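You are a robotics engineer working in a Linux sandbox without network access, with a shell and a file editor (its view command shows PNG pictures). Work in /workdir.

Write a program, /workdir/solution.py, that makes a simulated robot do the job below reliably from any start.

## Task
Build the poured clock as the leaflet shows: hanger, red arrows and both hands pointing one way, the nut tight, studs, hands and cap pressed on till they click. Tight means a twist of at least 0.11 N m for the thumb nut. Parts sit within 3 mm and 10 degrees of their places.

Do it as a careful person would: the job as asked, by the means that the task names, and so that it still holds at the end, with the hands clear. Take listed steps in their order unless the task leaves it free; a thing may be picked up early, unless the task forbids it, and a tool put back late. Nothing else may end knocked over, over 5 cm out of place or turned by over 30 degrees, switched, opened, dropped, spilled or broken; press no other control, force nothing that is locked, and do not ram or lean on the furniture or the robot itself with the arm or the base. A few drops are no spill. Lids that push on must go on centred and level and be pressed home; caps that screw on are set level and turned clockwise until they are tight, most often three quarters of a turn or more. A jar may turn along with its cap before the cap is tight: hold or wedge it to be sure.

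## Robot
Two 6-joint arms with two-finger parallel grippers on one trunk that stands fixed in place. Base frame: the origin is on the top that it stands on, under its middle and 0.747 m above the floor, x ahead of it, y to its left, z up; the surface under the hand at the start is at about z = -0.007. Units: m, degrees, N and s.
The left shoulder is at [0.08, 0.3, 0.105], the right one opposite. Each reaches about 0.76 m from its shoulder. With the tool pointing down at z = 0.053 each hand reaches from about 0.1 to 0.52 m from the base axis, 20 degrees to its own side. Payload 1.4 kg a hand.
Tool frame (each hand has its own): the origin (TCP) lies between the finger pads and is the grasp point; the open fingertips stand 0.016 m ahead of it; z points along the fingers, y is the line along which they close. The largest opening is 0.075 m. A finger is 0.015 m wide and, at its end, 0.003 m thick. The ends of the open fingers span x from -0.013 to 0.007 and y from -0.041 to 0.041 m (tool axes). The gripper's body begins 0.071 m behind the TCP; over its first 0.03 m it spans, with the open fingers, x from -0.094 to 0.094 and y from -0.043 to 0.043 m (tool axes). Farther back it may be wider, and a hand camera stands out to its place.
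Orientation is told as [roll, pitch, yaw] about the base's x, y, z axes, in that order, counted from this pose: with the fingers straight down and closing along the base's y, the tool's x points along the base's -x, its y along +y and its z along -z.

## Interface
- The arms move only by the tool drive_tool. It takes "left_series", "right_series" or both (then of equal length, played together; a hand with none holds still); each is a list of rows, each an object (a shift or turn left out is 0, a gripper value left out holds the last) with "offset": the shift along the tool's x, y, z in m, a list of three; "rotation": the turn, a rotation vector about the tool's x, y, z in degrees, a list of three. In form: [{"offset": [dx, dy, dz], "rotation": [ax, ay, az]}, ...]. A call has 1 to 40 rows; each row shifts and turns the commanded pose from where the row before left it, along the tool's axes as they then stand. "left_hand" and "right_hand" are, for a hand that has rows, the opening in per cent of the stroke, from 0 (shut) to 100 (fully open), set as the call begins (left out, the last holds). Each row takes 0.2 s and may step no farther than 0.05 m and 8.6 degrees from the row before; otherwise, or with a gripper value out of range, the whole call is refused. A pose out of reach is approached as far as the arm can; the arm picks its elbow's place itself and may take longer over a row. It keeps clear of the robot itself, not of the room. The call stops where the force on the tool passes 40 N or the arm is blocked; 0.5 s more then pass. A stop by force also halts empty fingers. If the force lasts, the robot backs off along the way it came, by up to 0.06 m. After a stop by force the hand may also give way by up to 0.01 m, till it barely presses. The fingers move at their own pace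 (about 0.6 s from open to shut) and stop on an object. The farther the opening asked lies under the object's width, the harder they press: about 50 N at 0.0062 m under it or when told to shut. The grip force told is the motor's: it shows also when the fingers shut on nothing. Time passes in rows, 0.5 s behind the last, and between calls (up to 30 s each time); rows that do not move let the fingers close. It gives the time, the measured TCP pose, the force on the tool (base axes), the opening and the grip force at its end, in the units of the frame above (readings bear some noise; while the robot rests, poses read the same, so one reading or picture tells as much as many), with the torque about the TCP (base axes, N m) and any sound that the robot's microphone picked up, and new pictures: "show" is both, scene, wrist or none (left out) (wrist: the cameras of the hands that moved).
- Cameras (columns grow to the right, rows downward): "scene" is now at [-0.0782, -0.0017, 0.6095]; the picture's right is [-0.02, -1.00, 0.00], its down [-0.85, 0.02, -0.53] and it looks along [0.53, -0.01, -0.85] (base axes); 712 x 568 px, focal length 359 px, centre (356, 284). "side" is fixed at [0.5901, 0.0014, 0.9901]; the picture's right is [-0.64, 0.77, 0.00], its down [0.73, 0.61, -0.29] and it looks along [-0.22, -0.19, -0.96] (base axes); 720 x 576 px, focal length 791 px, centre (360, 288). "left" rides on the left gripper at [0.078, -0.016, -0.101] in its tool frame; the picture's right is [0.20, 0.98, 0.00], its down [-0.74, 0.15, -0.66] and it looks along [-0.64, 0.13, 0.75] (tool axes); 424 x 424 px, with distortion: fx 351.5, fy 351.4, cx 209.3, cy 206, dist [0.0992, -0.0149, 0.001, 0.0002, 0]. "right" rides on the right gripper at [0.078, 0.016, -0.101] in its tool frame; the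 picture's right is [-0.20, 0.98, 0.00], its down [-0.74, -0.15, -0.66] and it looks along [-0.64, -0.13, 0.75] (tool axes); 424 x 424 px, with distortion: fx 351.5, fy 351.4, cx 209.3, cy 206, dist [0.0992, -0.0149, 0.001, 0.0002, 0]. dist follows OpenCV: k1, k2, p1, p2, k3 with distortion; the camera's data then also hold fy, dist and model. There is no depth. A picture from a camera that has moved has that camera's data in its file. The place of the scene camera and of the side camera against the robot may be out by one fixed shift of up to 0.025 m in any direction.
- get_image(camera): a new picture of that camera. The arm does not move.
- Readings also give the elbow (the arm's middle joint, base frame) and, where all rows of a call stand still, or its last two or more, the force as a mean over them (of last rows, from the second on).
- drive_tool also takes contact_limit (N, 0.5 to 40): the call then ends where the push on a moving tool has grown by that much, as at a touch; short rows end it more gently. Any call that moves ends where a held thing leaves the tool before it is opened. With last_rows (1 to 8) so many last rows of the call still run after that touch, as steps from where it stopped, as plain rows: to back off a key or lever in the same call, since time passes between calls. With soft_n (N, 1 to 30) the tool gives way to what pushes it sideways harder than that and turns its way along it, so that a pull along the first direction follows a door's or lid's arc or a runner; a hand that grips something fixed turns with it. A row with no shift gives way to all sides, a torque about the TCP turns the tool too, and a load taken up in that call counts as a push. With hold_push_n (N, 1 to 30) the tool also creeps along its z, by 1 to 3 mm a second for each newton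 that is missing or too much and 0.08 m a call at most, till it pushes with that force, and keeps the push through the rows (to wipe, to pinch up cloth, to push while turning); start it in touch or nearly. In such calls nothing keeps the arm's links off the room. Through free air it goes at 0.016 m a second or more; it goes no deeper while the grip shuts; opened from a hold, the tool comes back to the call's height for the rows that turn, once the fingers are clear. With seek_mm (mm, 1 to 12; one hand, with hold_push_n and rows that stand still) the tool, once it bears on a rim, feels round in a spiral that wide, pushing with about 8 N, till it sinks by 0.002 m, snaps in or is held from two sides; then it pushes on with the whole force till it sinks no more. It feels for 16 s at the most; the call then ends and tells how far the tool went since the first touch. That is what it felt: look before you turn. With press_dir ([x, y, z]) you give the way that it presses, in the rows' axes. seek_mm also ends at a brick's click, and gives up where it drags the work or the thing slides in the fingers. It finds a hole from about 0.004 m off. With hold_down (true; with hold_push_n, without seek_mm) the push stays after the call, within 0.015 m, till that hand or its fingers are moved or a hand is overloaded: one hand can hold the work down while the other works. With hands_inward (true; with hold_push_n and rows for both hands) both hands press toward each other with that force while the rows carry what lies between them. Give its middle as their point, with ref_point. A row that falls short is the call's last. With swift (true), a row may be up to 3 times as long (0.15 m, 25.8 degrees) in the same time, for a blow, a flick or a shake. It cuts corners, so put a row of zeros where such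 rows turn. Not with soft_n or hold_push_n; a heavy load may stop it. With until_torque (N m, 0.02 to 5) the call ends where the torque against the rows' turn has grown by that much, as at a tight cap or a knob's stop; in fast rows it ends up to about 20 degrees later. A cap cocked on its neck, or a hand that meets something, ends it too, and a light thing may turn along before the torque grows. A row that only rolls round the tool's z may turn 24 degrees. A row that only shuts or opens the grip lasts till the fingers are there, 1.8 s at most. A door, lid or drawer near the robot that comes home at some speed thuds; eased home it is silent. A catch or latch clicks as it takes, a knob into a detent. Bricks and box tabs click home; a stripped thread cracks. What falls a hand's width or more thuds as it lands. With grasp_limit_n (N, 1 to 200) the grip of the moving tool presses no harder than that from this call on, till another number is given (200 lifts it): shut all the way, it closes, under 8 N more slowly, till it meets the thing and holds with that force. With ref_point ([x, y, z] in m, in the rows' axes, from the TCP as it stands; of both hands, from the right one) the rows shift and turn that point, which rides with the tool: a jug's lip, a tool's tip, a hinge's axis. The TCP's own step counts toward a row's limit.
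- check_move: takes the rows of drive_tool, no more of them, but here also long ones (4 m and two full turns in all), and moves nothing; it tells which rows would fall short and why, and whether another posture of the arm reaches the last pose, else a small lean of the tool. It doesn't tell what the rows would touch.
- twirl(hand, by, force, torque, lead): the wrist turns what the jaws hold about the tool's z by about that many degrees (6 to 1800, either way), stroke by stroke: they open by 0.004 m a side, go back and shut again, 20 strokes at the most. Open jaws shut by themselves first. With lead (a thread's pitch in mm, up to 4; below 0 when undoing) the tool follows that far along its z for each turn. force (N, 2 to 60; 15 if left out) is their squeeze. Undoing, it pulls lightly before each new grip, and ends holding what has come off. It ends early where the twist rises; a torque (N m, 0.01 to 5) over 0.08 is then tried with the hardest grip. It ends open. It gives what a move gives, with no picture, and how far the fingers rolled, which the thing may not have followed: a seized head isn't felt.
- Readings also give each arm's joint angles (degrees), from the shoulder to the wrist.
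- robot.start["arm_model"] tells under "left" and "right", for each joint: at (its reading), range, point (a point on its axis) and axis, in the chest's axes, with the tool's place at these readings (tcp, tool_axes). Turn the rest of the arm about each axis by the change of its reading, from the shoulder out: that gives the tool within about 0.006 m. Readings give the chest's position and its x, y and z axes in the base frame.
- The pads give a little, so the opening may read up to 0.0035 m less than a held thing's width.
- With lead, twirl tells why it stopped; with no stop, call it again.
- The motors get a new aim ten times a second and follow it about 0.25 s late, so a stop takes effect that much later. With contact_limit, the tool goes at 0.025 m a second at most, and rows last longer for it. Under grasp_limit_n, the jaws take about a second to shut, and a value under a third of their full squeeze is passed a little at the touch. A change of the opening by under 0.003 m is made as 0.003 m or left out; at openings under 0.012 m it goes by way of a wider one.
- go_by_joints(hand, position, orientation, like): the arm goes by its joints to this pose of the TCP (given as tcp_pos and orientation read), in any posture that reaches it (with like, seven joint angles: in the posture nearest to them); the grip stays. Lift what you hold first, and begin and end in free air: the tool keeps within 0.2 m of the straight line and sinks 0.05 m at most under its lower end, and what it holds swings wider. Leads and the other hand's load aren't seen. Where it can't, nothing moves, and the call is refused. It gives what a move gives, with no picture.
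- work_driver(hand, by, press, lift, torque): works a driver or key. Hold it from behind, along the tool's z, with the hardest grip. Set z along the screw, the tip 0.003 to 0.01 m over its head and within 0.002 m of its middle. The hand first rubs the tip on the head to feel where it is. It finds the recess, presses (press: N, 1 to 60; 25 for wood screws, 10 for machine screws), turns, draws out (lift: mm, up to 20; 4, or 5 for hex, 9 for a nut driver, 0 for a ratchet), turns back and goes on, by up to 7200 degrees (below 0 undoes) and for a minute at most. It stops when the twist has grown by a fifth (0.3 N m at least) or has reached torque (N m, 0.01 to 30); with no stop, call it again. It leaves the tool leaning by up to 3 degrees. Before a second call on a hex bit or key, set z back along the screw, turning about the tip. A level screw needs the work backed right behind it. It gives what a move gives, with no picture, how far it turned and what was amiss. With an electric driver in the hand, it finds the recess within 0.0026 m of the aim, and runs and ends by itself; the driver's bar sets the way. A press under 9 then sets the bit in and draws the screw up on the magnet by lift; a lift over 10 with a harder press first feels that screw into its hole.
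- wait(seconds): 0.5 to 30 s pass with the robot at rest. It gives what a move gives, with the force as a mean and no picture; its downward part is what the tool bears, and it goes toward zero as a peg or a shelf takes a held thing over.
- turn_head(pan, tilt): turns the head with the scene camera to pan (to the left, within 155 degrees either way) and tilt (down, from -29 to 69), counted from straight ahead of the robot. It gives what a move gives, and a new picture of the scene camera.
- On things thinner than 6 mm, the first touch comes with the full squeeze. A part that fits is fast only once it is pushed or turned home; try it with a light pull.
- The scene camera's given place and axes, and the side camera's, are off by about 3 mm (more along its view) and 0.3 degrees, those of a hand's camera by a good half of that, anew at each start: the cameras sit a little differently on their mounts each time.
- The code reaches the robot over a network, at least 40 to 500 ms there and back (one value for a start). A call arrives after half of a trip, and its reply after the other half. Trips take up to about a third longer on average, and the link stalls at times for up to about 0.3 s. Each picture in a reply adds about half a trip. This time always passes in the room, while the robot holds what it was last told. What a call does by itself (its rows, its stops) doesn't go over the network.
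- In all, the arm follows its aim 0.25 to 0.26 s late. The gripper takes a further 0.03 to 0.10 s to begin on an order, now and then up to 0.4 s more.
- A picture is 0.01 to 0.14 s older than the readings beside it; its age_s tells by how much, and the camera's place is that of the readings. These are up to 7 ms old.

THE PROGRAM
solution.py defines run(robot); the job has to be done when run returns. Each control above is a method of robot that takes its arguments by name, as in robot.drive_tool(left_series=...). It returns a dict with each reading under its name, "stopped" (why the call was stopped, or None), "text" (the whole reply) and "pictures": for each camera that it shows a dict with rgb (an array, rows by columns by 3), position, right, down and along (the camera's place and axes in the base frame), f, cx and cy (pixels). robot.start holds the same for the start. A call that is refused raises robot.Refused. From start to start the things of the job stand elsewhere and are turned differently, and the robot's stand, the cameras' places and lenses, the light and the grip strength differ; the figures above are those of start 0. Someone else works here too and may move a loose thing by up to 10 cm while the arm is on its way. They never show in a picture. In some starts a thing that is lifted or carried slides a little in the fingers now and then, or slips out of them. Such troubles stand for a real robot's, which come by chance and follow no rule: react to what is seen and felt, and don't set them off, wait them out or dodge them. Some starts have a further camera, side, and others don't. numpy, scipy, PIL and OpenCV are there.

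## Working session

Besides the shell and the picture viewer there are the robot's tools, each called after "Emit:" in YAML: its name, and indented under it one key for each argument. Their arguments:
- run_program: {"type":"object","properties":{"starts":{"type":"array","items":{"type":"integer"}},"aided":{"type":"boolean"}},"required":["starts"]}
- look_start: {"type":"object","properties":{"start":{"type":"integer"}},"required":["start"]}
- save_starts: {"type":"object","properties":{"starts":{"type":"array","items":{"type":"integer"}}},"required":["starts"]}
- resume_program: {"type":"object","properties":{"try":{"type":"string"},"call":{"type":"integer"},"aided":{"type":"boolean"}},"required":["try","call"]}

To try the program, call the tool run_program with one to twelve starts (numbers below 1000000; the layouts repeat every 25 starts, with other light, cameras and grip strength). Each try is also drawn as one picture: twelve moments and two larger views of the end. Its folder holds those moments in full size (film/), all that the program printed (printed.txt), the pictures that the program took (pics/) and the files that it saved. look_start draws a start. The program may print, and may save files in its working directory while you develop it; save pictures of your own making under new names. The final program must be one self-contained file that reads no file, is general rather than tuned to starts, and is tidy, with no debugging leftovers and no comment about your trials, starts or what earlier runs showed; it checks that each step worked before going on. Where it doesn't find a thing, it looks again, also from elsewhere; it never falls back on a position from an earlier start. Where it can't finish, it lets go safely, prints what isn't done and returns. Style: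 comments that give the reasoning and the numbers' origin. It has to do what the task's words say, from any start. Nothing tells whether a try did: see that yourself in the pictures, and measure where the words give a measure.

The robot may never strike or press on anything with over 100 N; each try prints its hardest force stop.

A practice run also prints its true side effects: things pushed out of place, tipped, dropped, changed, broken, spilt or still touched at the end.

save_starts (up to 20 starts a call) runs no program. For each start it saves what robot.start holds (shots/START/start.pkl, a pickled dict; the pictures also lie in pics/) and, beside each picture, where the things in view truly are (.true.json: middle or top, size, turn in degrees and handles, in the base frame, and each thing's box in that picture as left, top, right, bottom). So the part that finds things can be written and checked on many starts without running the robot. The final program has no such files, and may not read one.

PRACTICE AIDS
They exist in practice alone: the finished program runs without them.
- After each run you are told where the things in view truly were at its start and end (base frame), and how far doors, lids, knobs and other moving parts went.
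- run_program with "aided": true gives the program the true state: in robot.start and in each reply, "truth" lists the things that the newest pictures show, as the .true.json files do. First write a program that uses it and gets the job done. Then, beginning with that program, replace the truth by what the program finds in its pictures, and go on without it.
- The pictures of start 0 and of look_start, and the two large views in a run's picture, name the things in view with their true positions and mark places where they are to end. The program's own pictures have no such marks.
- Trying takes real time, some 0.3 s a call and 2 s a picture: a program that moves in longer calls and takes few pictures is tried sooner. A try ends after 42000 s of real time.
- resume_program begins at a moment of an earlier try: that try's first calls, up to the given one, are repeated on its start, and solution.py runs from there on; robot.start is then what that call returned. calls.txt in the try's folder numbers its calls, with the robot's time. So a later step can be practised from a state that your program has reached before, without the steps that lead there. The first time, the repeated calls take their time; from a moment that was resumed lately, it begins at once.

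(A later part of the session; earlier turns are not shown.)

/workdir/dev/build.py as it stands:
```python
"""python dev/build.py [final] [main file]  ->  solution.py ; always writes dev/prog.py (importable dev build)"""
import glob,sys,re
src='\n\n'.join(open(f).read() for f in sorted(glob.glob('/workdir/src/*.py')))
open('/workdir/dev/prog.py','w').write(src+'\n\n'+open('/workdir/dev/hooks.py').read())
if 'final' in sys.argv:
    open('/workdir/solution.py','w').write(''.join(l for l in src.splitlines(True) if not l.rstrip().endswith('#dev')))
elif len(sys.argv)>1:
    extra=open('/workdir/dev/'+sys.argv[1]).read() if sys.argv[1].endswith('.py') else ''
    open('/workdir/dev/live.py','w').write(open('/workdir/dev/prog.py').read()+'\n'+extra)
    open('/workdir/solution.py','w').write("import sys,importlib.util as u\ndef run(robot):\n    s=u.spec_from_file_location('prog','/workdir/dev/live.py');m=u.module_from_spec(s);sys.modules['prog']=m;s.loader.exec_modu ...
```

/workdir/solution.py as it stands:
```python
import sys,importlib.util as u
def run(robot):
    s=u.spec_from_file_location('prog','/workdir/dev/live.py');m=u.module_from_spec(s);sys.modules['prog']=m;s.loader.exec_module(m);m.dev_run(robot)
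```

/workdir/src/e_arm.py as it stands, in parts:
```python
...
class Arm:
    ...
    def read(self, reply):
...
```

```bash
cd /workdir; ls; wc -l src/*.py; cd dev; python build.py run; ls -la ../solution.py
```

```text
dev
pics
runs
shots
solution.py
src
src_ctx10
start0
v
   146 src/a_base.py
   261 src/b_shapes.py
   111 src/c_belief.py
   296 src/d_vision.py
   268 src/e_arm.py
   199 src/f_world.py
   220 src/g_motion.py
   230 src/h_search.py
   278 src/i_planning.py
   398 src/j_handling.py
   146 src/k_job.py
  2553 total
-rw-r--r-- 1 agent agent 197 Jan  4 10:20 ../solution.py
```

```bash
cd /workdir/src; cat i_planning.py
```

```text
# ------------------------------------------------------------------ choosing grips

# For each part: its width between the pads, and the height on it at which it is held.
HOLDS = {"movement": (56, 10.5), "hanger": (22, -1.2), "rubber washer": (24, -0.3),
         "dial": (5, 2.5), "steel washer": (20, -1), "thumb nut": (22.5, 3), "stud": (12, 11),
         "hour hand": (15, 4.8), "minute hand": (15, 4.8), "cap": (12, 6)}
TURNS = turn(Z, np.arange(0, 360, 10) * DEG)
REGRASP = 4                             # the cost of setting a part down to take it anew
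ASKEW = np.sin(11 * DEG)                # pads that slant more don't square a part up
RIM_WAY = 38                            # the fingers come at the dial's rim from this far
RIM_DROP = 9.5                          # and this far over it, to keep the lower one off the table


def gap_for(name):
    """The opening with which the fingers go round a part."""
    return HOLDS[name][0] + (27 if name == "dial" else 11)


def pinch(height, leans):
    """Tool poses that have a point of the z axis 3.5 mm inside the fingers' lowest corner."""
    point = np.zeros(np.shape(leans) + (6,))
    point[..., X], point[..., Z] = np.clip(1.5 + 3 * np.sin(2 * leans), -0.5, 4), FINGER[0, 0] - 3.5
    tools = leaning(0, leans) @ twist(-point)
    tools[..., Z, 3] += height + 2 * np.cos(leans)
    return tools


def grips(name):
    """Tool poses in a part's axes, and their costs when turned about its axis by TURNS."""
    if name == "dial":
        # It is wider than the stroke, so it is pinched at its rim with the hand on its side.
        skews, sides = grid((-20, 0, 20, 35), (-1, 1)).T
        tools = (shift(-68, 0, 2.5) @ leaning(-skews * sides * DEG, np.pi / 2)
                 @ turn(Z, sides * np.pi / 2))
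        return tools, np.outer(((skews - 4) / 25) ** 2, np.ones(len(TURNS)))
    tools = pinch(HOLDS[name][1], np.r_[-40:40:4, 40:66:2] * DEG)
    ways = np.zeros(len(TURNS))
    if name in KNOBS:
        # One that has fallen over is taken and set down with the hand leaning opposite ways.
        # The fingertips' corners then have to stay within both its side and its end.
        leans = np.outer([-1, 1], np.r_[42:66:3, 70:125:10, 129:151:3, 165]).ravel() * DEG
        over = leaning(0, leans)
        corners = apply(over, np.array([[-4, 0, 16.5], [7, 0, 16.5]]))
        over[:, X, 3] = np.sign(leans) * (5.2 - abs(corners[..., X]).max(1))
        over[:, Z, 3] = np.where(abs(leans) < 95 * DEG, HOLDS[name][1] - 4.5 - corners[..., Z].min(1),
                                 SHAPES[name].corners[:, Z].max() - 1 - corners[..., Z].max(1))
        return np.r_[tools, over], np.repeat([0, 2], [len(tools), len(over)])[:, None] + ways
    if name == "movement":
        ways[np.arange(len(TURNS)) % 9 > 0] = np.inf
    elif name == "hanger":              # by its edges, beside the hole or clear of the movement
        ways[1:] = np.inf
        places = [shift(y=y) @ TURNS[way] for y in (4, 41) for way in (9, 27)]
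        return (np.concatenate([place @ tools for place in places]),
                np.repeat([0, 0, 1.5, 1.5], len(tools))[:, None] + ways)
    elif name.endswith("hand"):         # one finger would stand over the blade
        ways = 1.2 * (abs(TURNS[:, 0, 0]) > 0.6)
    return tools, np.tile(ways, (len(tools), 1))


def rim_tip(angle):
    return shift(-75) @ turn(Y, angle) @ shift(75, 0, RIM_DROP)


def attitudes(name, taking):
    """How a grip may be tipped against a part that lies free, with the costs."""
    if name == "dial":                  # so steep that the gripper's body clears the table
        return [(rim_tip(angle), (2 * angle) ** 4) for angle in DEG * np.arange(13, 36, 3)]
    options, middle = [(np.eye(4), 0)], HOLDS[name][1]
    if taking and middle < 3.5:         # off its pedestal, the fingers can't reach below it
        options.append((shift(z=3.5 - middle), 14 if middle < -0.5 else 6))
    if taking and name in PRESSED + ("thumb nut",):
        # Rolled, the hand reaches farther, but may have to take the part anew.
        options += [(shift(z=middle + (angle / 32) ** 2) @ turn(X, angle * DEG) @ shift(z=-middle),
                     3 + (angle / 12) ** 2 + REGRASP * (abs(angle) > 8))
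                    for angle in np.r_[-44:-7:6, 8:45:6]]
    return options


def on_blade(part, tools):
    """Whether an open finger would stand on the blade of a clock hand."""
    if not part.name.endswith("hand"):
        return False
    x, y, z = np.moveaxis(apply(tools, finger_points(gap_for(part.name))[:24]), -1, 0)
    return ((abs(x) < 8) & (y > 6) & (z < 1.8)).any(-1)


def topples(lying):
    """A knob that is to lie on its side may be let go of on its edge; it settles by itself."""
    return [(inv(lying) @ shift(z=6 + abs(angle) / 10) @ turn(Y, angle * DEG) @ shift(z=-6) @ lying,
             abs(angle) / 12) for angle in range(-24, 25, 12)]


class Station:
    """A place where a part is taken up or set down, turned by any of TURNS. The part has to
    go straight up or down below the height top, and is let go of under the height end;
    the hand makes for the height aim."""

    def __init__(self, parent, local, tips, top=0.0, end=1.2, aim=-2.0, lying=np.eye(4)):
        self.parent, self.local, self.lying = parent, local, lying
        self.top, self.end, self.aim = top, end, aim
        self.tips, self.tip_costs = (np.array(each) for each in zip(*tips))
        self.poses = local @ TURNS @ lying
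        # The hand's heading for [way of the grip, turn of the part].
        steps = np.arange(len(TURNS))
        self.heading = (steps[:, None] * (lying[Z, Z] > 0.5) + steps) % len(TURNS)
        self.barred = np.zeros(len(TURNS))          # inf where the part can't lie so
        self.onward = np.zeros(len(TURNS))          # the cost of the rest of its way
        self.is_seat = False


class Planner(Finder):
    def awkwardness(self, arm, relief, tools, gap, lift, spare=3 * DEG):
        """Cost of working at these tool poses and up to lift over them; inf if impossible."""
        flat = tools.reshape(-1, 4, 4)
        cost = np.full(len(flat), np.inf)
        # Where the camera or the gripper's back would be under the table, nothing else counts.
        backs = apply(flat, np.array([[100, 0, -90], [-93, 0, -71]]))[..., Z].min(1)
        some = np.flatnonzero(backs > self.table.pose[Z, 3])
        joints = arm.joints_at(np.array([flat[some], raised(flat[some], lift)]))
        room = np.minimum(joint_room(joints), np.nan_to_num(joints[..., 2]) - STRAIGHT).min(0)
        fine = room > spare
        if fine.any():
            flat, joints, room = flat[some[fine]], joints[0, fine], room[fine]
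            crowding = relief.crowding(arm, flat, gap)
            cost[some[fine]] = (np.where(crowding >= BLOCKED, np.inf, 0.7 * crowding)
                                + 4 * np.exp((STRAIGHT - joints[:, 2]) / (16 * DEG))
                                + 2 * np.exp(-room / (5 * DEG)) + 0.1 * (joints[:, 4:] ** 2).sum(1)
                                + 2 * (1 + flat[:, Z, Z]))
        return cost.reshape(tools.shape[:-2])

    def station_costs(self, arm, relief, part, station, tools, spare=3 * DEG):
        """Costs of the grips at a station as [grip, heading, tip]."""
        low = (station.end if station.top else 0) + 2.5 * (part is arm.held)
        tools = raised(station.parent.pose @ station.poses[:, None] @ station.tips
                       @ tools[:, None, None], low)
        gap = gap_for(part.name)
        cost = self.awkwardness(arm, relief, tools, gap, station.top + 10 - low, spare)
        if part.name == "dial":
            cost = np.maximum(cost, self.awkwardness(arm, relief, tools @ shift(z=-RIM_WAY),
                                                     gap, 20, spare))
        if station.is_seat and part.name in PRESSED:
            # To press, the soft wrist is aimed far inward, where the camera would meet the arm's foot.
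            cost += np.interp(norm((tools @ arm.camera.local)[..., :2, 3] - arm.axis, axis=-1), (120, 190), (4, 0))
        return cost + station.tip_costs

    def station_of(self, part):
        """Where the part is now."""
        top = 50 if part.name == "dial" else 0 if part.root is part else 7
        on_movement = part.within(self.kit["movement"])[:3, 3]
        if part.name != "movement" and norm(on_movement[:2]) < 6:
            top = SHAFT[-1][1] - on_movement[Z]
        return Station(part, np.eye(4), attitudes(part.name, True), top, 0)

    def free_spots(self, part):
        """Clear places on the table: between the arms, and in easy reach of each."""
        relief, floor = self.relief(self.arms[0], [part]), self.table.pose[Z, 3]
        room = Relief.CELL * cv2.distanceTransform(np.uint8(relief.heights[0] < floor + 1),
                                                   cv2.DIST_L2, 5)[::5, ::5]
        points = Relief.ORIGIN + 5 * Relief.CELL * np.argwhere(room >= 0)
        room = room.ravel() - norm(part.shape.corners[:, :2], axis=1).max()
        merit, spots = np.where(room > 15, np.minimum(room, 80), -np.inf), []
        for wish in [(280, 0)] * 2 + [(330, 330), (330, -330)] * 2:
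            best = np.argmax(merit - 0.25 * norm(points - wish, axis=1))
            spots.append(points[best])
            merit[norm(points - points[best], axis=1) < 110] = -np.inf
        return spots

    def rests(self, part, seat):
        """Where the part can be set down on its way, to be taken with another grip or hand."""
        tips = attitudes(part.name, False)
        if part.name == "dial":
            return [Station(self.table, raised(self.kit["puck"].within(self.table), 35), tips, 0, 3)]
        if part.name == "hanger":       # it can't be taken off the table, and won't lie on a post
            rest = Station(seat.parent, seat.local, tips, seat.top, seat.end, seat.aim)
            rest.barred[abs(TURNS[:, 0, :2]).max(1) < 0.9] = np.inf
            return [rest]
        if part.name.endswith("washer"):
            return [Station(self.kit["board"], shift(*ON_BOARD[part.name][:2], 18), tips, 7, 3, 0)]
        ways = resting_poses(part)[:1 if tilt_of(part.pose) < 0.7 and part.root.parent is self.table else 2]
        ways = [(ways[0], tips)] + [(lying, topples(lying)) for way in ways[1:]
                                    for lying in (way, way @ turn(Z, np.pi))]
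        return [Station(self.table, shift(*spot), tips, lying=lying)
                for spot in self.free_spots(part) for lying, tips in ways]

    def plan(self, part, seats, detour=False):
        """The stations on the part's way with their onward costs, by value iteration, and
        the best first grip as its cost, its arm and its pose in the part's axes."""
        tools, own = grips(part.name)
        reliefs = [self.relief(arm, [part]) for arm in self.arms]

        def costs(station):             # [arm, grip, heading, tip]
            return np.array([self.station_costs(arm, relief, part, station, tools)
                             for arm, relief in zip(self.arms, reliefs)])

        def carried():                  # [arm, grip, way]
            return own + np.min([(table + station.onward).min(-1)
                                 for station, table in tables.items()], 0)

        here = self.station_of(part)
        poses = TURNS[:, None] @ here.tips @ tools[:, None, None]
        first = costs(here) + np.where(on_blade(part, poses), np.inf, 0)
        tables = {seat: costs(seat).min(-1)[..., seat.heading] for seat in seats}
        if detour or (first + carried()[..., None]).min() > first.min() + REGRASP + 4:
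            rests = self.rests(part, seats[0])
            for rest in rests:
                rest.onward[:] = np.inf
                tables[rest] = costs(rest).min(-1)[..., rest.heading]
            for _ in range(3):
                onward = REGRASP + carried()[..., None]
                for rest in rests:
                    rest.onward = rest.barred + (tables[rest] + onward).min((0, 1, 2))
        total = first + carried()[..., None]

        def likeness(pose):
            return np.exp(-(norm(poses[..., :3, :3] - pose[:3, :3], axis=(3, 4)) / 0.4) ** 2)

        for arm, tool in self.failed:
            total[self.arms.index(arm)] += 3 * likeness(inv(part.pose) @ tool)
        for tries in range(200):        # near the robot, its own check has the last word
            side, grip, way, tip = np.unravel_index(total.argmin(), total.shape)
            arm, pose = self.arms[side], poses[grip, way, tip]
            if total.min() == np.inf or isinstance(part.parent, Arm):
                break
            self.make_way_for(arm)
            around = [shift(*step) for step in circle(12 if tries < 20 else 4, corners=4)] + [shift(z=11)]
            before = shift(z=-RIM_WAY * (part.name == "dial"))
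            if arm.allows(arm.joints_at(np.r_[[part.pose @ pose @ before], around @ part.pose @ pose])):
                break
            if arm.opening > gap_for(part.name) + 4:    # the check goes by the present opening
                arm.set_opening(gap_for(part.name))
                continue
            total[side] += likeness(pose)
            total[side, grip, way, tip] = np.inf
        if total.min() == np.inf and len(tables) == len(seats):
            return self.plan(part, seats, detour=True)
        log("plan", part.name, self.arms[side].name, "lean", round(tilt_of(tools[grip] @ DOWN) / DEG), "way", way, "tip", tip, "cost", total.min().round(1), "pick", first.min().round(1), len(tables), "stations")  #dev
        return list(tables), total.min(), arm, pose

    def choose_place(self, arm, stations):
        """The best station for the held part as it truly sits in the fingers, and the pose
        in the axes of the station's parent to which it is brought."""
        part = arm.held
        grip, relief = inv(part.within(arm)), self.relief(arm)
        ahead = -grip[:2, 3] if part.name == "dial" else [grip[Y, Y], -grip[X, Y]]
        way = round(np.arctan2(ahead[Y], ahead[X]) / (10 * DEG)) % len(TURNS)
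        askew = part.name != "dial" and abs(grip[Z, Y]) > ASKEW
        best = np.inf, None, None
        for station in stations:
            if askew and station.is_seat:
                continue
            heading = station.heading[way]
            cost = station.onward[:, None] + self.station_costs(
                arm, relief, part, station, (TURNS[-way] @ grip)[None], 0.3 * DEG)[0, heading]
            step, tip = np.unravel_index(cost.argmin(), cost.shape)
            if cost.min() < best[0]:
                best = (cost.min(), station,
                        station.poses[heading[step]] @ station.tips[tip] @ TURNS[-way])
        return best[1:]

    def seats(self, part):
        """Where the part belongs; a stud may go into any free hole."""
        z, *heights = SEATS[part.name]
        level = [(turn(Y, 10 * DEG * (part.name == "dial")), 0)]    # as tipped as its hole allows
        if part.name == "movement":
            seats = [Station(self.kit["holder"], shift(z=z), level, 6.2, *heights)]
        elif part.name == "stud":
            holes = [TURNS[k] @ shift(0, 60, z) for k in (0, 9, 18, 27)]
            taken = [stud.local[:2, 3] for stud in self.studs if stud in self.done]
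            seats = [Station(self.kit["dial"], hole, level, 4.6, *heights) for hole in holes
                     if all(norm(hole[:2, 3] - other) > 10 for other in taken)]
        else:
            # Screwing the nut down drags these two clockwise by a few degrees.
            ahead = turn(Z, {"hanger": 4, "dial": 3}.get(part.name, 0) * DEG)
            seats = [Station(self.kit["movement"], shift(z=z) @ ahead, level, SHAFT[-1][1] - z, *heights)]
        for seat in seats:
            seat.is_seat = True
            seat.onward[1:] = 0 if part.name in ROUND else np.inf
        return seats
```

```bash
cd /workdir/dev; python build.py final; wc ../solution.py; python -c "
import ast,sys
src=open('/workdir/solution.py').read()
ast.parse(src)
print(max(len(l) for l in src.splitlines()))
"; grep -n "log(\|DEV\|#dev" ../solution.py | head; cat ../src/j_handling.py
```

```text
  2538  15974 131563 ../solution.py
115
534:    red, green, blue = np.moveaxis(np.log(level), -1, 0)
535:    return np.dstack([red - green, blue - green, np.log(level.mean(2))])
1657:                    yield abs(np.log(size)) + min((point - ray[-1])[Z] / 16, 1), point
# ------------------------------------------------------------------ taking and setting down

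GRASP_TOLERANCE = (1.5, 1.5, 1.2)       # about the scatter with which the soft joints come to rest
PUSHES = (2, 8, 14, 20, 25, 29, 32)     # N; push fits take 5 to about 25
MOST_WRIST_TORQUE = 4500                # N mm; it winds the soft wrist up by 26 degrees
# The heights over their seats at which the small parts can catch.
LEDGES = {name: [top - SEATS[name][0] for _, top in SHAFT] for name in ON_BOARD} | {"stud": [4.4]}
TIGHT = 0.16                            # N m; the task asks for 0.11


class Handler(Planner):
    def above(self, arm, tool, height):
        """The tool raised. At the end of the arm's reach it also comes nearer, close to the
        robot it goes ahead, and failing that it rises less."""
        inward = (arm.axis - tool[:2, 3]) / norm(arm.axis - tool[:2, 3])
        drifts = [*np.outer([0, 0.15, 0.3, 0.6], inward), (0.4, 0), (0.9, 0), -0.9 * inward]
        for share, drift in itertools.product((1, 0.7, 0.4), drifts):
            pose = shift(*np.multiply([*drift, share], height)) @ tool
            joints = arm.joints_at(pose)
            if (joint_room(joints) > DEG and self.walls.crowding(arm, pose[None], 0) < BLOCKED
                    and arm.allows(joints[None])):
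                return pose
        return raised(tool, 10)

    def rise(self, arm, straight, more=22):
        clear = self.above(arm, arm.pose, straight + 4)
        arm.follow([*between(arm.pose, clear, 6), *between(clear, self.above(arm, clear, more), 9)],
                   False)

    def expect(self, arm, *things):
        """Looks, and makes sure of these things or of something that lies on them."""
        seen = self.look(arm)
        for thing in things:
            # On wood, a knob's outline may be too faint to fit.
            if not (any(other is thing or other.rests_on(thing) for other in seen)
                    or thing.name in KNOBS and thing.parent in seen and self.last.cover(thing) > 30):
                raise Trouble(f"the {thing.name} is not seen where it should be")

    def close_in(self, arm, goal, tolerance):
        """Moves and looks until the tool is within the tolerance of goal(). The joints stick
        and slip, so each try is a new draw; the tolerance widens a little with each."""
        for attempt in range(7):
            arm.move(goal())
            self.look(arm)
            miss = goal()[:3, 3] - arm.pose[:3, 3]
            log("   miss", miss)  #dev
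            if (abs(miss) < np.multiply(tolerance, 1 + 0.12 * attempt)).all():
                return
            if arm.leant:
                break
        if norm(miss) > 4:
            raise Trouble(f"the {arm.name} hand does not get to where it is sent")

    @staticmethod
    def holds(arm, part):
        """The pads give, so the opening reads up to 3.5 mm under the width."""
        return -4.2 < arm.opening - HOLDS[part.name][0] < 2.5

    def shut(self, arm, part, force=200):
        arm.set_opening(0, grasp_limit_n=15 if part.name == "rubber washer" else force)
        if arm.opening > HOLDS[part.name][0]:
            arm.set_opening(0)
        if not self.holds(arm, part):
            raise Trouble(f"the fingers did not close on the {part.name}")

    def grasp(self, part, arm, grip):
        top, gap = self.station_of(part).top, gap_for(part.name)
        self.travel(arm, self.above(arm, part.pose @ grip, max(30, top + 12)), gap + 8)
        self.expect(arm, part.parent if top > 7 else part)      # on the shaft, it stays put
        arm.move(raised(part.pose @ grip, 10), opening=gap)
        self.look(arm)
        self.close_in(arm, lambda: part.pose @ grip, GRASP_TOLERANCE)
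        if rolled := abs(grip[Z, Y]) > ASKEW:       # any higher, and the upper finger would miss
            arm.follow([raised(part.pose @ grip, -3.5)], False)
        self.shut(arm, part, 15 if rolled else 200)
        if part.root is not part:
            part.root.loosen(doubt(0.3, 0, 0, 0.2))
        # The closing pads push the part to their middle and turn its faces along theirs,
        # unless it jams askew, which keeps them farther apart.
        local = part.within(arm)
        across, middle = local[Y, :3], np.array([*grip[:2, 3] * (part.name == "hanger"),
                                                 max(0, HOLDS[part.name][1])])
        face = np.round(across) if part.name in ("movement", "hanger") else across * [1, 1, 0]
        if arm.opening > HOLDS[part.name][0] - 0.4:
            face = across
        part.hand_over(arm, shift(*middle - across * (local @ [*middle, 1])[Y])
                       @ twist([0, 0, 0, *np.cross(face / norm(face), across)]) @ shift(*-middle))
        part.loosen(doubt(0.4, 0.25, 1, 1))
        arm.held = part

    def take(self, part, arm, grip):
        top = self.station_of(part).top
        self.grasp(part, arm, grip)
        self.rise(arm, top)
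        self.look(arm)
        log("   in hand", untwist(grip @ part.within(arm)) * [1, 1, 1, 57, 57, 57])  #dev

    @staticmethod
    def rocking(dial):
        """The dial's rim is taken with the hand pitched, and the closing fingers rock it up
        over the puck's far edge, 113 mm away. Gives the shift with which the hand follows."""
        normal = dial[:3, Z]
        sine = norm(normal[:2])
        return 113 * np.r_[normal[:2] / sine * (1 - normal[Z]), sine] - RIM_DROP * normal

    def take_dial(self, dial, arm, grip):
        self.travel(arm, dial.pose @ grip @ shift(z=-RIM_WAY), gap_for("dial"))
        self.expect(arm, dial)
        self.close_in(arm, lambda: dial.pose @ grip @ shift(z=10 - RIM_WAY), 2)
        self.close_in(arm, lambda: dial.pose @ grip, 1.8)
        normal = grip[:3, Y] * np.sign(grip[Z, Y])
        ahead = turn(Z, np.arctan2(normal[Y], normal[X]))
        dial.put(arm, inv(grip) @ ahead @ rim_tip(np.arccos(normal[Z])) @ inv(ahead), doubt(3, 0.7, 1, 2.5))
        arm.held = dial
        half = shift(*self.rocking(dial.pose) / 2)
        start = arm.pose
        arm.move(half @ start, 10, opening=14)
        arm.move(half @ half @ start, 10, opening=0, grasp_limit_n=200)     # before it can slide off
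        self.shut(arm, dial)
        self.kit["puck"].loosen(doubt(2))
        self.rise(arm, 0)
        self.look(arm)

    def lower(self, arm, station, place):
        """Feeds the held part down to place(). The holes have tenths of a millimetre to spare,
        less than the arm can aim; so a part that catches is eased in, or lifted and set again."""
        part, bias = arm.held, np.zeros(3)

        def tool(height):
            return shift(*bias) @ raised(place(), height) @ inv(part.within(arm))

        def offset():
            self.look(arm)
            log("   off", (part.pose - place())[:3, 3])  #dev
            return (part.pose - place())[:3, 3]

        self.close_in(arm, lambda: tool(station.top + 5), (1.2, 1.2, 2.5))
        off, caught = (part.pose - place())[:3, 3], False
        for _ in range(16):
            target = max(station.aim, off[Z] - (6 if caught else 9))
            heights = np.arange(target, max(off[Z], target + 1) + 4 * caught, 2.5)[::-1]
            if caught:
                heights = [off[Z] + 5] * 2 + [*heights]
            arm.follow([tool(height) for height in heights], False)
            off = offset()
            bias = np.clip(bias - 0.3 * off * [1, 1, 0], -2.5, 2.5)
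            caught, ledge = off[Z] > target + 3, off[Z]
            # If it looks centred, the error lies along the line of sight.
            sight = (part.pose - arm.camera.pose)[:3, 3]
            ways = [sight, -sight] if norm(off[:2]) < 0.8 else [-off, off] if norm(off[:2]) < 2 else [-off]
            for way in ways:
                if caught and off[Z] > station.end and not arm.clicked:
                    self.ease_in(arm, np.arctan2(way[Y], way[X]))
                    log("   off ~")  #dev
                    off = offset()
                    caught = off[Z] > ledge - 1.5
            if off[Z] <= station.end and target < station.aim + 2 or arm.clicked:
                if norm(off[:2]) > (4 if part.name in KNOBS + ("movement",) else 8):
                    raise Trouble(f"the {part.name} went down beside its place")
                return
            # A picture tells little of a small part's distance; the edge that it rests on does.
            miss = min(np.subtract(LEDGES.get(part.name, [99]), off[Z]), key=abs)
            if caught and station.is_seat and abs(miss) < 2.8:
                part.hand_over(arm, inv(part.pose) @ shift(*miss * sight[Z] * sight / (sight @ sight)) @ part.pose)
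                log("   off ledge", round(miss, 1))  #dev
        raise Trouble(f"the {part.name} does not go into its place")

    def set_down(self, arm, local):
        """Lowers the held part until the table holds the arm back; a picture of the bare top
        does not tell its height."""
        part = arm.held

        def tool(height):
            return raised(self.table.pose @ local, height) @ inv(part.within(arm))

        self.close_in(arm, lambda: tool(8), 3)
        for height in range(1, -16, -3):
            arm.follow([tool(height)], False)
            if arm.pose[Z, 3] > tool(height)[Z, 3] + 4:
                pose, slopes = part.seen_from(self.table)
                log("   touch", round(pose[Z, 3] - local[Z, 3], 1))  #dev
                self.belief.update(pose[Z:3, :3] @ slopes[:3], (local - pose)[Z:3, 3])
                return arm.follow([raised(arm.pose, -1.5)], False)
        raise Trouble(f"the {part.name} does not meet the table")

    def lay_aside(self, arm):
        """Lays the held part on a clear spot, just as it hangs from the fingers. These point
        down, or for the dial nearly ahead."""
        part, spot = arm.held, self.free_spots(arm.held)[2 + (arm.side < 0)]
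        tool = DOWN
        if part.name == "dial":
            tool = leaning(0, 65 * DEG) @ turn(Z, np.pi / 2 * np.sign(part.within(arm)[Y, Z]))
        lowest = apply(tool, np.r_[arm.load, finger_points(arm.opening) + [0, 0, 2]])[:, Z].min()
        middle = apply(tool, arm.load).mean(0)
        tool = self.table.pose @ shift(*spot - middle[:2], -lowest) @ tool
        self.travel(arm, raised(tool, 30))
        self.set_down(arm, inv(self.table.pose) @ tool @ part.within(arm))
        arm.held = None
        part.hand_over(self.table)
        arm.set_opening(gap_for(part.name))
        self.rise(arm, 30)

    @staticmethod
    def ease_in(arm, heading):
        """Slides a part over the edge it has caught on, tipped so that one side dips in and
        stops it at the right place, and levels it there. A peg dips its front, a ring its back."""
        part = arm.held
        if part.name == "movement":             # corner first
            corner = yaw_of(part.pose) + np.pi / 4
            heading = corner + np.pi / 2 * round((heading - corner) / (np.pi / 2))
        ahead, across = turn(Z, heading)[:3, :2].T
        tip = (4 if part.name in ("movement", "stud") else -4) * DEG
        force, tipped, twisted = np.array([[0, 0.7, 1.4, 1.8, 1.8, 1.4, 1.2, 1.2, 1.2, 1.2, 0.5, 0],
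                                           [0.6, 1, 1, 1, 1, 0.5, 0, 0, 0, 0, 0, 0],
                                           [0, 0, 0, 0, 0, 2, 2, 0.7, -0.7, -2, 0, 0]])[..., None]
        arm.push(part.pose[:3, 3], force * ahead - [0, 0, 4], tipped * tip * across + twisted * [0, 0, DEG])

    def press(self, arm):
        """Pushes the held part down with a slight wobble, ever harder, until it clicks."""
        wobble = 1.2 * DEG * np.array([[1, 0, 0], [0, 1, 0], [-1, 0, 0], [0, -1, 0], [0, 0, 0]])
        point, start, force = arm.held.pose[:3, 3], arm.joints, 2
        # The studs' holes lie outside the holder's posts, so the clock would tip. A push toward
        # the middle sets the movement against the far bracket, where friction then locks it.
        inward = 3.5 / 60 * (self.kit["dial"].pose[:3, 3] - point) * [1, 1, 0]
        lever = norm((link_poses(arm.side, start)[3][:3, 3] - point)[:2])
        with contextlib.suppress(Stopped):
            for harder in PUSHES:
                if not arm.clicked and harder * lever < MOST_WRIST_TORQUE:
                    forces = inward - np.outer(np.linspace(force, harder, 5), [0, 0, 1])
                    arm.push(point, forces, wobble, start)
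                    force = harder
        log("   press", force, arm.clicked, round(lever))  #dev
        arm.drive(np.linspace(arm.aim, start, 5)[1:])
        if arm.clicked:
            self.done.append(arm.held)

    def put(self, arm, station, local):
        part = arm.held
        if not station:
            self.lay_aside(arm)
            raise Trouble(f"the {part.name} suits no place as it was held")
        if part.name == "dial" and not station.is_seat:
            local = shift(*self.rocking(local)) @ local

        def place():
            return station.parent.pose @ local

        self.travel(arm, self.above(arm, raised(place(), station.top + 6) @ inv(part.within(arm)), 14))
        self.expect(arm, *[] if station.parent is self.table else [station.parent.root])
        arm.clicked = False
        if station.parent is self.table and part.name != "dial":
            self.set_down(arm, local)
        else:
            self.lower(arm, station, place)
        if station.is_seat and part.name in PRESSED:
            self.press(arm)
        self.let_go(arm, station)

    def let_go(self, arm, station):
        part, arm.held = arm.held, None
        part.hand_over(station.parent)
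        if part.name != "dial":
            arm.set_opening(gap_for(part.name) + 2)
            self.rise(arm, station.top, 28)
        else:
            if station.is_seat:
                arm.set_opening(29)     # the lower finger just clears the holder's posts
            else:
                half, start = shift(*self.rocking(part.pose) / -2), arm.pose
                arm.move(half @ start, 8, free=False)
                arm.move(half @ half @ start, 8, free=False, opening=14)
                arm.set_opening(gap_for("dial"))
            self.back_out(arm)
            self.rise(arm, 0, 50)
        self.settle(part, station, arm)

    @staticmethod
    def back_out(arm):
        """Draws the lower finger from under the dial; if it rose, it would lever the clock up."""
        arm.move(shift(*-RIM_WAY * arm.pose[:2, Z] / norm(arm.pose[:2, Z]), -1) @ arm.pose, 6, free=False)

    def settle(self, part, station, arm):
        """Finds where a part that was let go of has come to rest: in place, or caught over it."""
        spin = turn(Z, yaw_of(inv(station.local) @ part.local @ inv(station.lying)))
        yaw = 0 if part.name in ROUND and station.is_seat else 3
        caught = station.parent, part.local, doubt(1, 2, 3, yaw)
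        part.put(station.parent, station.local @ spin @ station.lying,
                 doubt(0.35 if station.top else 2, 0.3, 0.3, yaw, station.lying))
        part.root.loosen(doubt(0.3, 0, 0, 0.2, part.root.local))
        if station.is_seat and part.name.endswith("washer"):
            self.look(arm)              # it was seen going down round the shaft, and can't leave it
        elif part.name in KNOBS and not station.is_seat:
            self.locate(part)
        elif not self.confirm(part, arm):
            if not (self.last and self.try_poses(self.last, part, [caught])[0] > 0):
                raise Trouble(f"the {part.name} is not seen where it was set down")

    def strokes(self, point, opening, without):
        """The arm that can turn farthest about the vertical through a point, and its tool's
        poses about that point, counter-clockwise and 8 degrees apart."""
        best = 0, None, None
        for arm in self.arms:
            relief = self.relief(arm, without)
            for lean in (0, 10, -10, 20, 30, 40):
                tools = turn(Z, np.arange(0, 720, 8) * DEG) @ pinch(1.5, lean * DEG)
                cost = self.awkwardness(arm, relief, shift(*point) @ tools, opening, 8)
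                ends = np.flatnonzero(np.isinf(cost))
                for first, last in zip(ends + 1, ends[1:]):
                    merit = (1 / (1 + 0.1 * cost[first:last])).sum()
                    if last - first > 3 and merit > best[0]:
                        best = merit, arm, tools[first:last]
        if not best[0]:
            raise Trouble("no hand can turn there")
        return best[1:]

    def align_dial(self, least):
        """Turns the loose dial on the shaft with the open fingertips, unless its arrow is
        between that angle and 6 degrees counter-clockwise of the movement's. Gives the angle."""
        dial, movement = self.kit["dial"], self.kit["movement"]
        for attempt in range(4):
            angle = yaw_of(dial.within(movement))
            log("   spin", round(angle / DEG, 1)), log_truth(dial)  #dev
            if least < angle < 6 * DEG:
                break
            arm, tools = self.strokes(raised(dial.pose, 5)[:3, 3], 72, [dial])
            span = 8 * DEG * (len(tools) - 2)
            # The fingers slip a little, so each try goes farther.
            swing = np.clip(2 * DEG - angle - np.sign(angle) * (1 + 2 * attempt) * DEG, -span, span)
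            first = turn(Z, -swing / 2) @ tools[len(tools) // 2]

            def tool(height=5):
                return shift(*raised(dial.pose, 5 + height)[:3, 3]) @ first

            self.travel(arm, self.above(arm, tool(0), 45), 72)
            self.expect(arm, dial)
            self.close_in(arm, tool, (1.5, 1.5, 2.5))
            arm.move(tool(-3), 3)
            top, force = raised(dial.pose, 5)[:3, 3], [0, 0, -7]
            arm.push(top, np.outer([0.5, 1, 1], force))         # now both fingers bear
            angles = np.r_[np.linspace(0, swing, 3 + int(abs(swing) / (6 * DEG))), [swing] * 3]
            shares = [1] * (len(angles) - 2) + [0.5, 0]
            arm.push(top, np.outer(shares, force), np.outer(angles, [0, 0, 1]))
            dial.hand_over(dial.parent, turn(Z, 0.7 * swing))
            dial.loosen(doubt(yaw=5))
            self.rise(arm, 30)
            if not self.confirm(dial):
                raise Trouble("the dial's arrow is not seen")
        if abs(angle := yaw_of(dial.within(movement))) > 7 * DEG:
            raise Trouble("the dial does not follow the fingers")
        return angle

    def tighten(self):
        """Screws the nut down in strokes about the true vertical, until two strokes in a row
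        end on its torque. It has 6 mm to go with a pitch of 1 mm."""
        nut, movement, dial = (self.kit[name] for name in ("thumb nut", "movement", "dial"))
        gap = gap_for(nut.name)
        arm, tools = self.strokes(raised(movement.pose, NUT_DOWN + 3.5)[:3, 3], gap, [nut])
        turned, stops, back, limit = 0, 0, None, -4.5 * DEG

        def grips(height):
            return shift(*raised(nut.pose, 3.5 + height)[:3, 3]) @ tools

        while turned < 12 * 360:
            if back is None:
                self.travel(arm, self.above(arm, grips(0)[-1], 35), gap)
            else:
                arm.follow([*between(arm.pose, grips(6)[back]), *grips(6)[back:]], False)
            self.expect(arm, movement.root)
            drift, height = yaw_of(dial.within(movement)), nut.within(movement)[Z, 3] - NUT_DOWN
            log("   stroke", turned, stops, f"height {height:.1f} drift {drift / DEG:.1f}"), log_truth(nut, dial)  #dev
            if stops >= 2 and height < 1.5:
                return self.rise(arm, 30)
            if drift < limit and not stops and height > 0.5:    # the loose dial creeps along
                self.rise(arm, 30)
                limit = min(limit, self.align_dial(-2 * DEG) - DEG)
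                turned, back = turned + 200, None
                continue
            self.close_in(arm, lambda: grips(0)[-1], (1.5, 1.5, 1.5))
            self.shut(arm, nut, 7)      # slowly: a jerk would turn the movement under the dial
            arm.drive([arm.aim], 0, grasp_limit_n=200)
            # A light push starts the thread; near the end short rows keep the stop gentle.
            way = grips(-4 if height > 4.5 else -2.5)[::-1]
            if height < 1.5:
                way = np.concatenate([between(*ends, turn_step=4.5 * DEG) for ends in zip(way, way[1:])])
            try:
                arm.follow(way, False, until_torque=TIGHT)
                stops = 0
            except Stopped as stop:
                stops += "torque" in str(stop)
            arm.set_opening(gap)
            back = norm(tools[:, :3, :3] - arm.pose[:3, :3], axis=(1, 2)).argmin()
            angle = 8 * (len(tools) - 1 - back)
            turned += max(angle, 100)
            nut.hand_over(movement, shift(z=-np.clip(height, 0, angle / 360)))
            nut.loosen(doubt(0.05, 0.3))
            dial.loosen(doubt(0.1, 0, 0, 1))
            movement.loosen(doubt(0.3))
        raise Trouble("the thumb nut does not get tight")
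```

Emit:
run_program:
  starts: [44,5]

```text
start 44: the program ran to its end; ended at 1208 s after 781 calls; force stops 0; side effects: none; picture: runs/063_start44/film.png
truly, at the start (base frame, m): clock holder middle [0.317, 0.087, 0.012], turned 91.0 degrees; clock movement middle [0.119, 0.063, 0.024], turned 37.0 degrees; steel hanger middle [0.365, -0.125, 0.014], turned -80.0 degrees; rubber washer middle [0.228, -0.148, 0.015], turned -170.0 degrees; poured dial middle [0.28, 0.299, 0.033], turned -110.0 degrees; steel washer middle [0.236, -0.197, 0.014], turned -170.0 degrees; thumb nut middle [0.245, -0.246, 0.017], turned -170.0 degrees; hour stud middle [0.318, -0.171, 0.01], turned 156.0 degrees; hour stud middle [0.165, -0.02, 0.002], turned 99.0 degrees; hour stud middle [0.173, -0.119, 0.002], turned 9.0 degrees; hour stud middle [0.48, -0.233, 0.002], turned -128.0 degrees; hour hand middle [0.393, -0.186, 0.016], turned 100.0 degrees; minute hand middle [0.388, -0.237, 0.016], turned 100.0 degrees; red cap middle [0.119, 0.356, 0.001], turned 112.0 degrees; parts board middle [0.322, -0.193, 0.008], turned -80.0 degrees; leaflet middle [0.549, 0.111, 0.128], turned -84.0 degrees
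truly, at the end (base frame, m): clock holder middle [0.317, 0.087, 0.012], turned 91.0 degrees; clock movement middle [0.329, 0.087, 0.036], turned 91.0 degrees; steel hanger middle [0.305, 0.086, 0.025], turned 92.0 degrees; rubber washer middle [0.33, 0.087, 0.027], turned -163.0 degrees; poured dial middle [0.329, 0.087, 0.031], turned 89.0 degrees; steel washer middle [0.329, 0.087, 0.034], turned -168.0 degrees; thumb nut middle [0.329, 0.087, 0.039], turned -123.0 degrees; hour stud middle [0.389, 0.087, 0.036], turned -163.0 degrees; hour stud middle [0.329, 0.147, 0.036], turned 149.0 degrees; hour stud middle [0.269, 0.088, 0.036], turned 38.0 degrees; hour stud middle [0.328, 0.027, 0.036], turned -89.0 degrees; hour hand middle [0.313, 0.086, 0.049], turned 91.0 degrees; minute hand middle [0.299, 0.086, 0.056], turned 92.0 degrees; red cap middle [0.329, 0.087, 0.065], turned -166.0 degrees; wooden puck middle [0.282, 0.296, 0.013], turned -150.0 degrees; parts board middle [0.32, -0.192, 0.008], turned -81.0 degrees
The clock is built.

start 5: the program ran to its end; ended at 1319 s after 797 calls; force stops 0; side effects: none; picture: runs/063_start5/film.png
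truly, at the start (base frame, m): clock holder middle [0.343, 0.05, 0.008], turned 71.0 degrees; clock movement middle [0.141, 0.056, 0.02], turned -71.0 degrees; steel hanger middle [0.37, -0.14, 0.01], turned -80.0 degrees; rubber washer middle [0.233, -0.164, 0.011], turned -170.0 degrees; poured dial middle [0.355, 0.321, 0.029], turned -172.0 degrees; steel washer middle [0.242, -0.213, 0.011], turned -170.0 degrees; thumb nut middle [0.251, -0.263, 0.014], turned -170.0 degrees; hour stud middle [0.333, -0.221, 0.006], turned -79.0 degrees; hour stud middle [0.119, 0.138, -0.001], turned 83.0 degrees; hour stud middle [0.114, -0.037, -0.001], turned -140.0 degrees; hour stud middle [0.132, -0.107, -0.001], turned -28.0 degrees; hour hand middle [0.399, -0.201, 0.013], turned 100.0 degrees; minute hand middle [0.394, -0.252, 0.013], turned 100.0 degrees; red cap middle [0.061, -0.057, -0.002], turned 136.0 degrees; wooden puck middle [0.355, 0.321, 0.009], turned 148.0 degrees; parts board middle [0.328, -0.208, 0.004], turned -80.0 degrees
truly, at the end (base frame, m): clock holder middle [0.343, 0.05, 0.008], turned 71.0 degrees; clock movement middle [0.354, 0.046, 0.032], turned 71.0 degrees; steel hanger middle [0.332, 0.053, 0.021], turned 71.0 degrees; rubber washer middle [0.355, 0.046, 0.023], turned -152.0 degrees; poured dial middle [0.354, 0.046, 0.027], turned 73.0 degrees; steel washer middle [0.354, 0.046, 0.031], turned -131.0 degrees; thumb nut middle [0.354, 0.046, 0.035], turned -120.0 degrees; hour stud middle [0.297, 0.064, 0.032], turned 43.0 degrees; hour stud middle [0.372, 0.103, 0.032], turned 107.0 degrees; hour stud middle [0.411, 0.028, 0.032], turned -97.0 degrees; hour stud middle [0.336, -0.011, 0.032], turned -45.0 degrees; hour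 hand middle [0.339, 0.051, 0.046], turned 72.0 degrees; minute hand middle [0.326, 0.056, 0.052], turned 71.0 degrees; red cap middle [0.354, 0.046, 0.062], turned 107.0 degrees; wooden puck middle [0.352, 0.317, 0.009], turned 147.0 degrees; parts board middle [0.327, -0.208, 0.004], turned -80.0 degrees
The clock is built.
```

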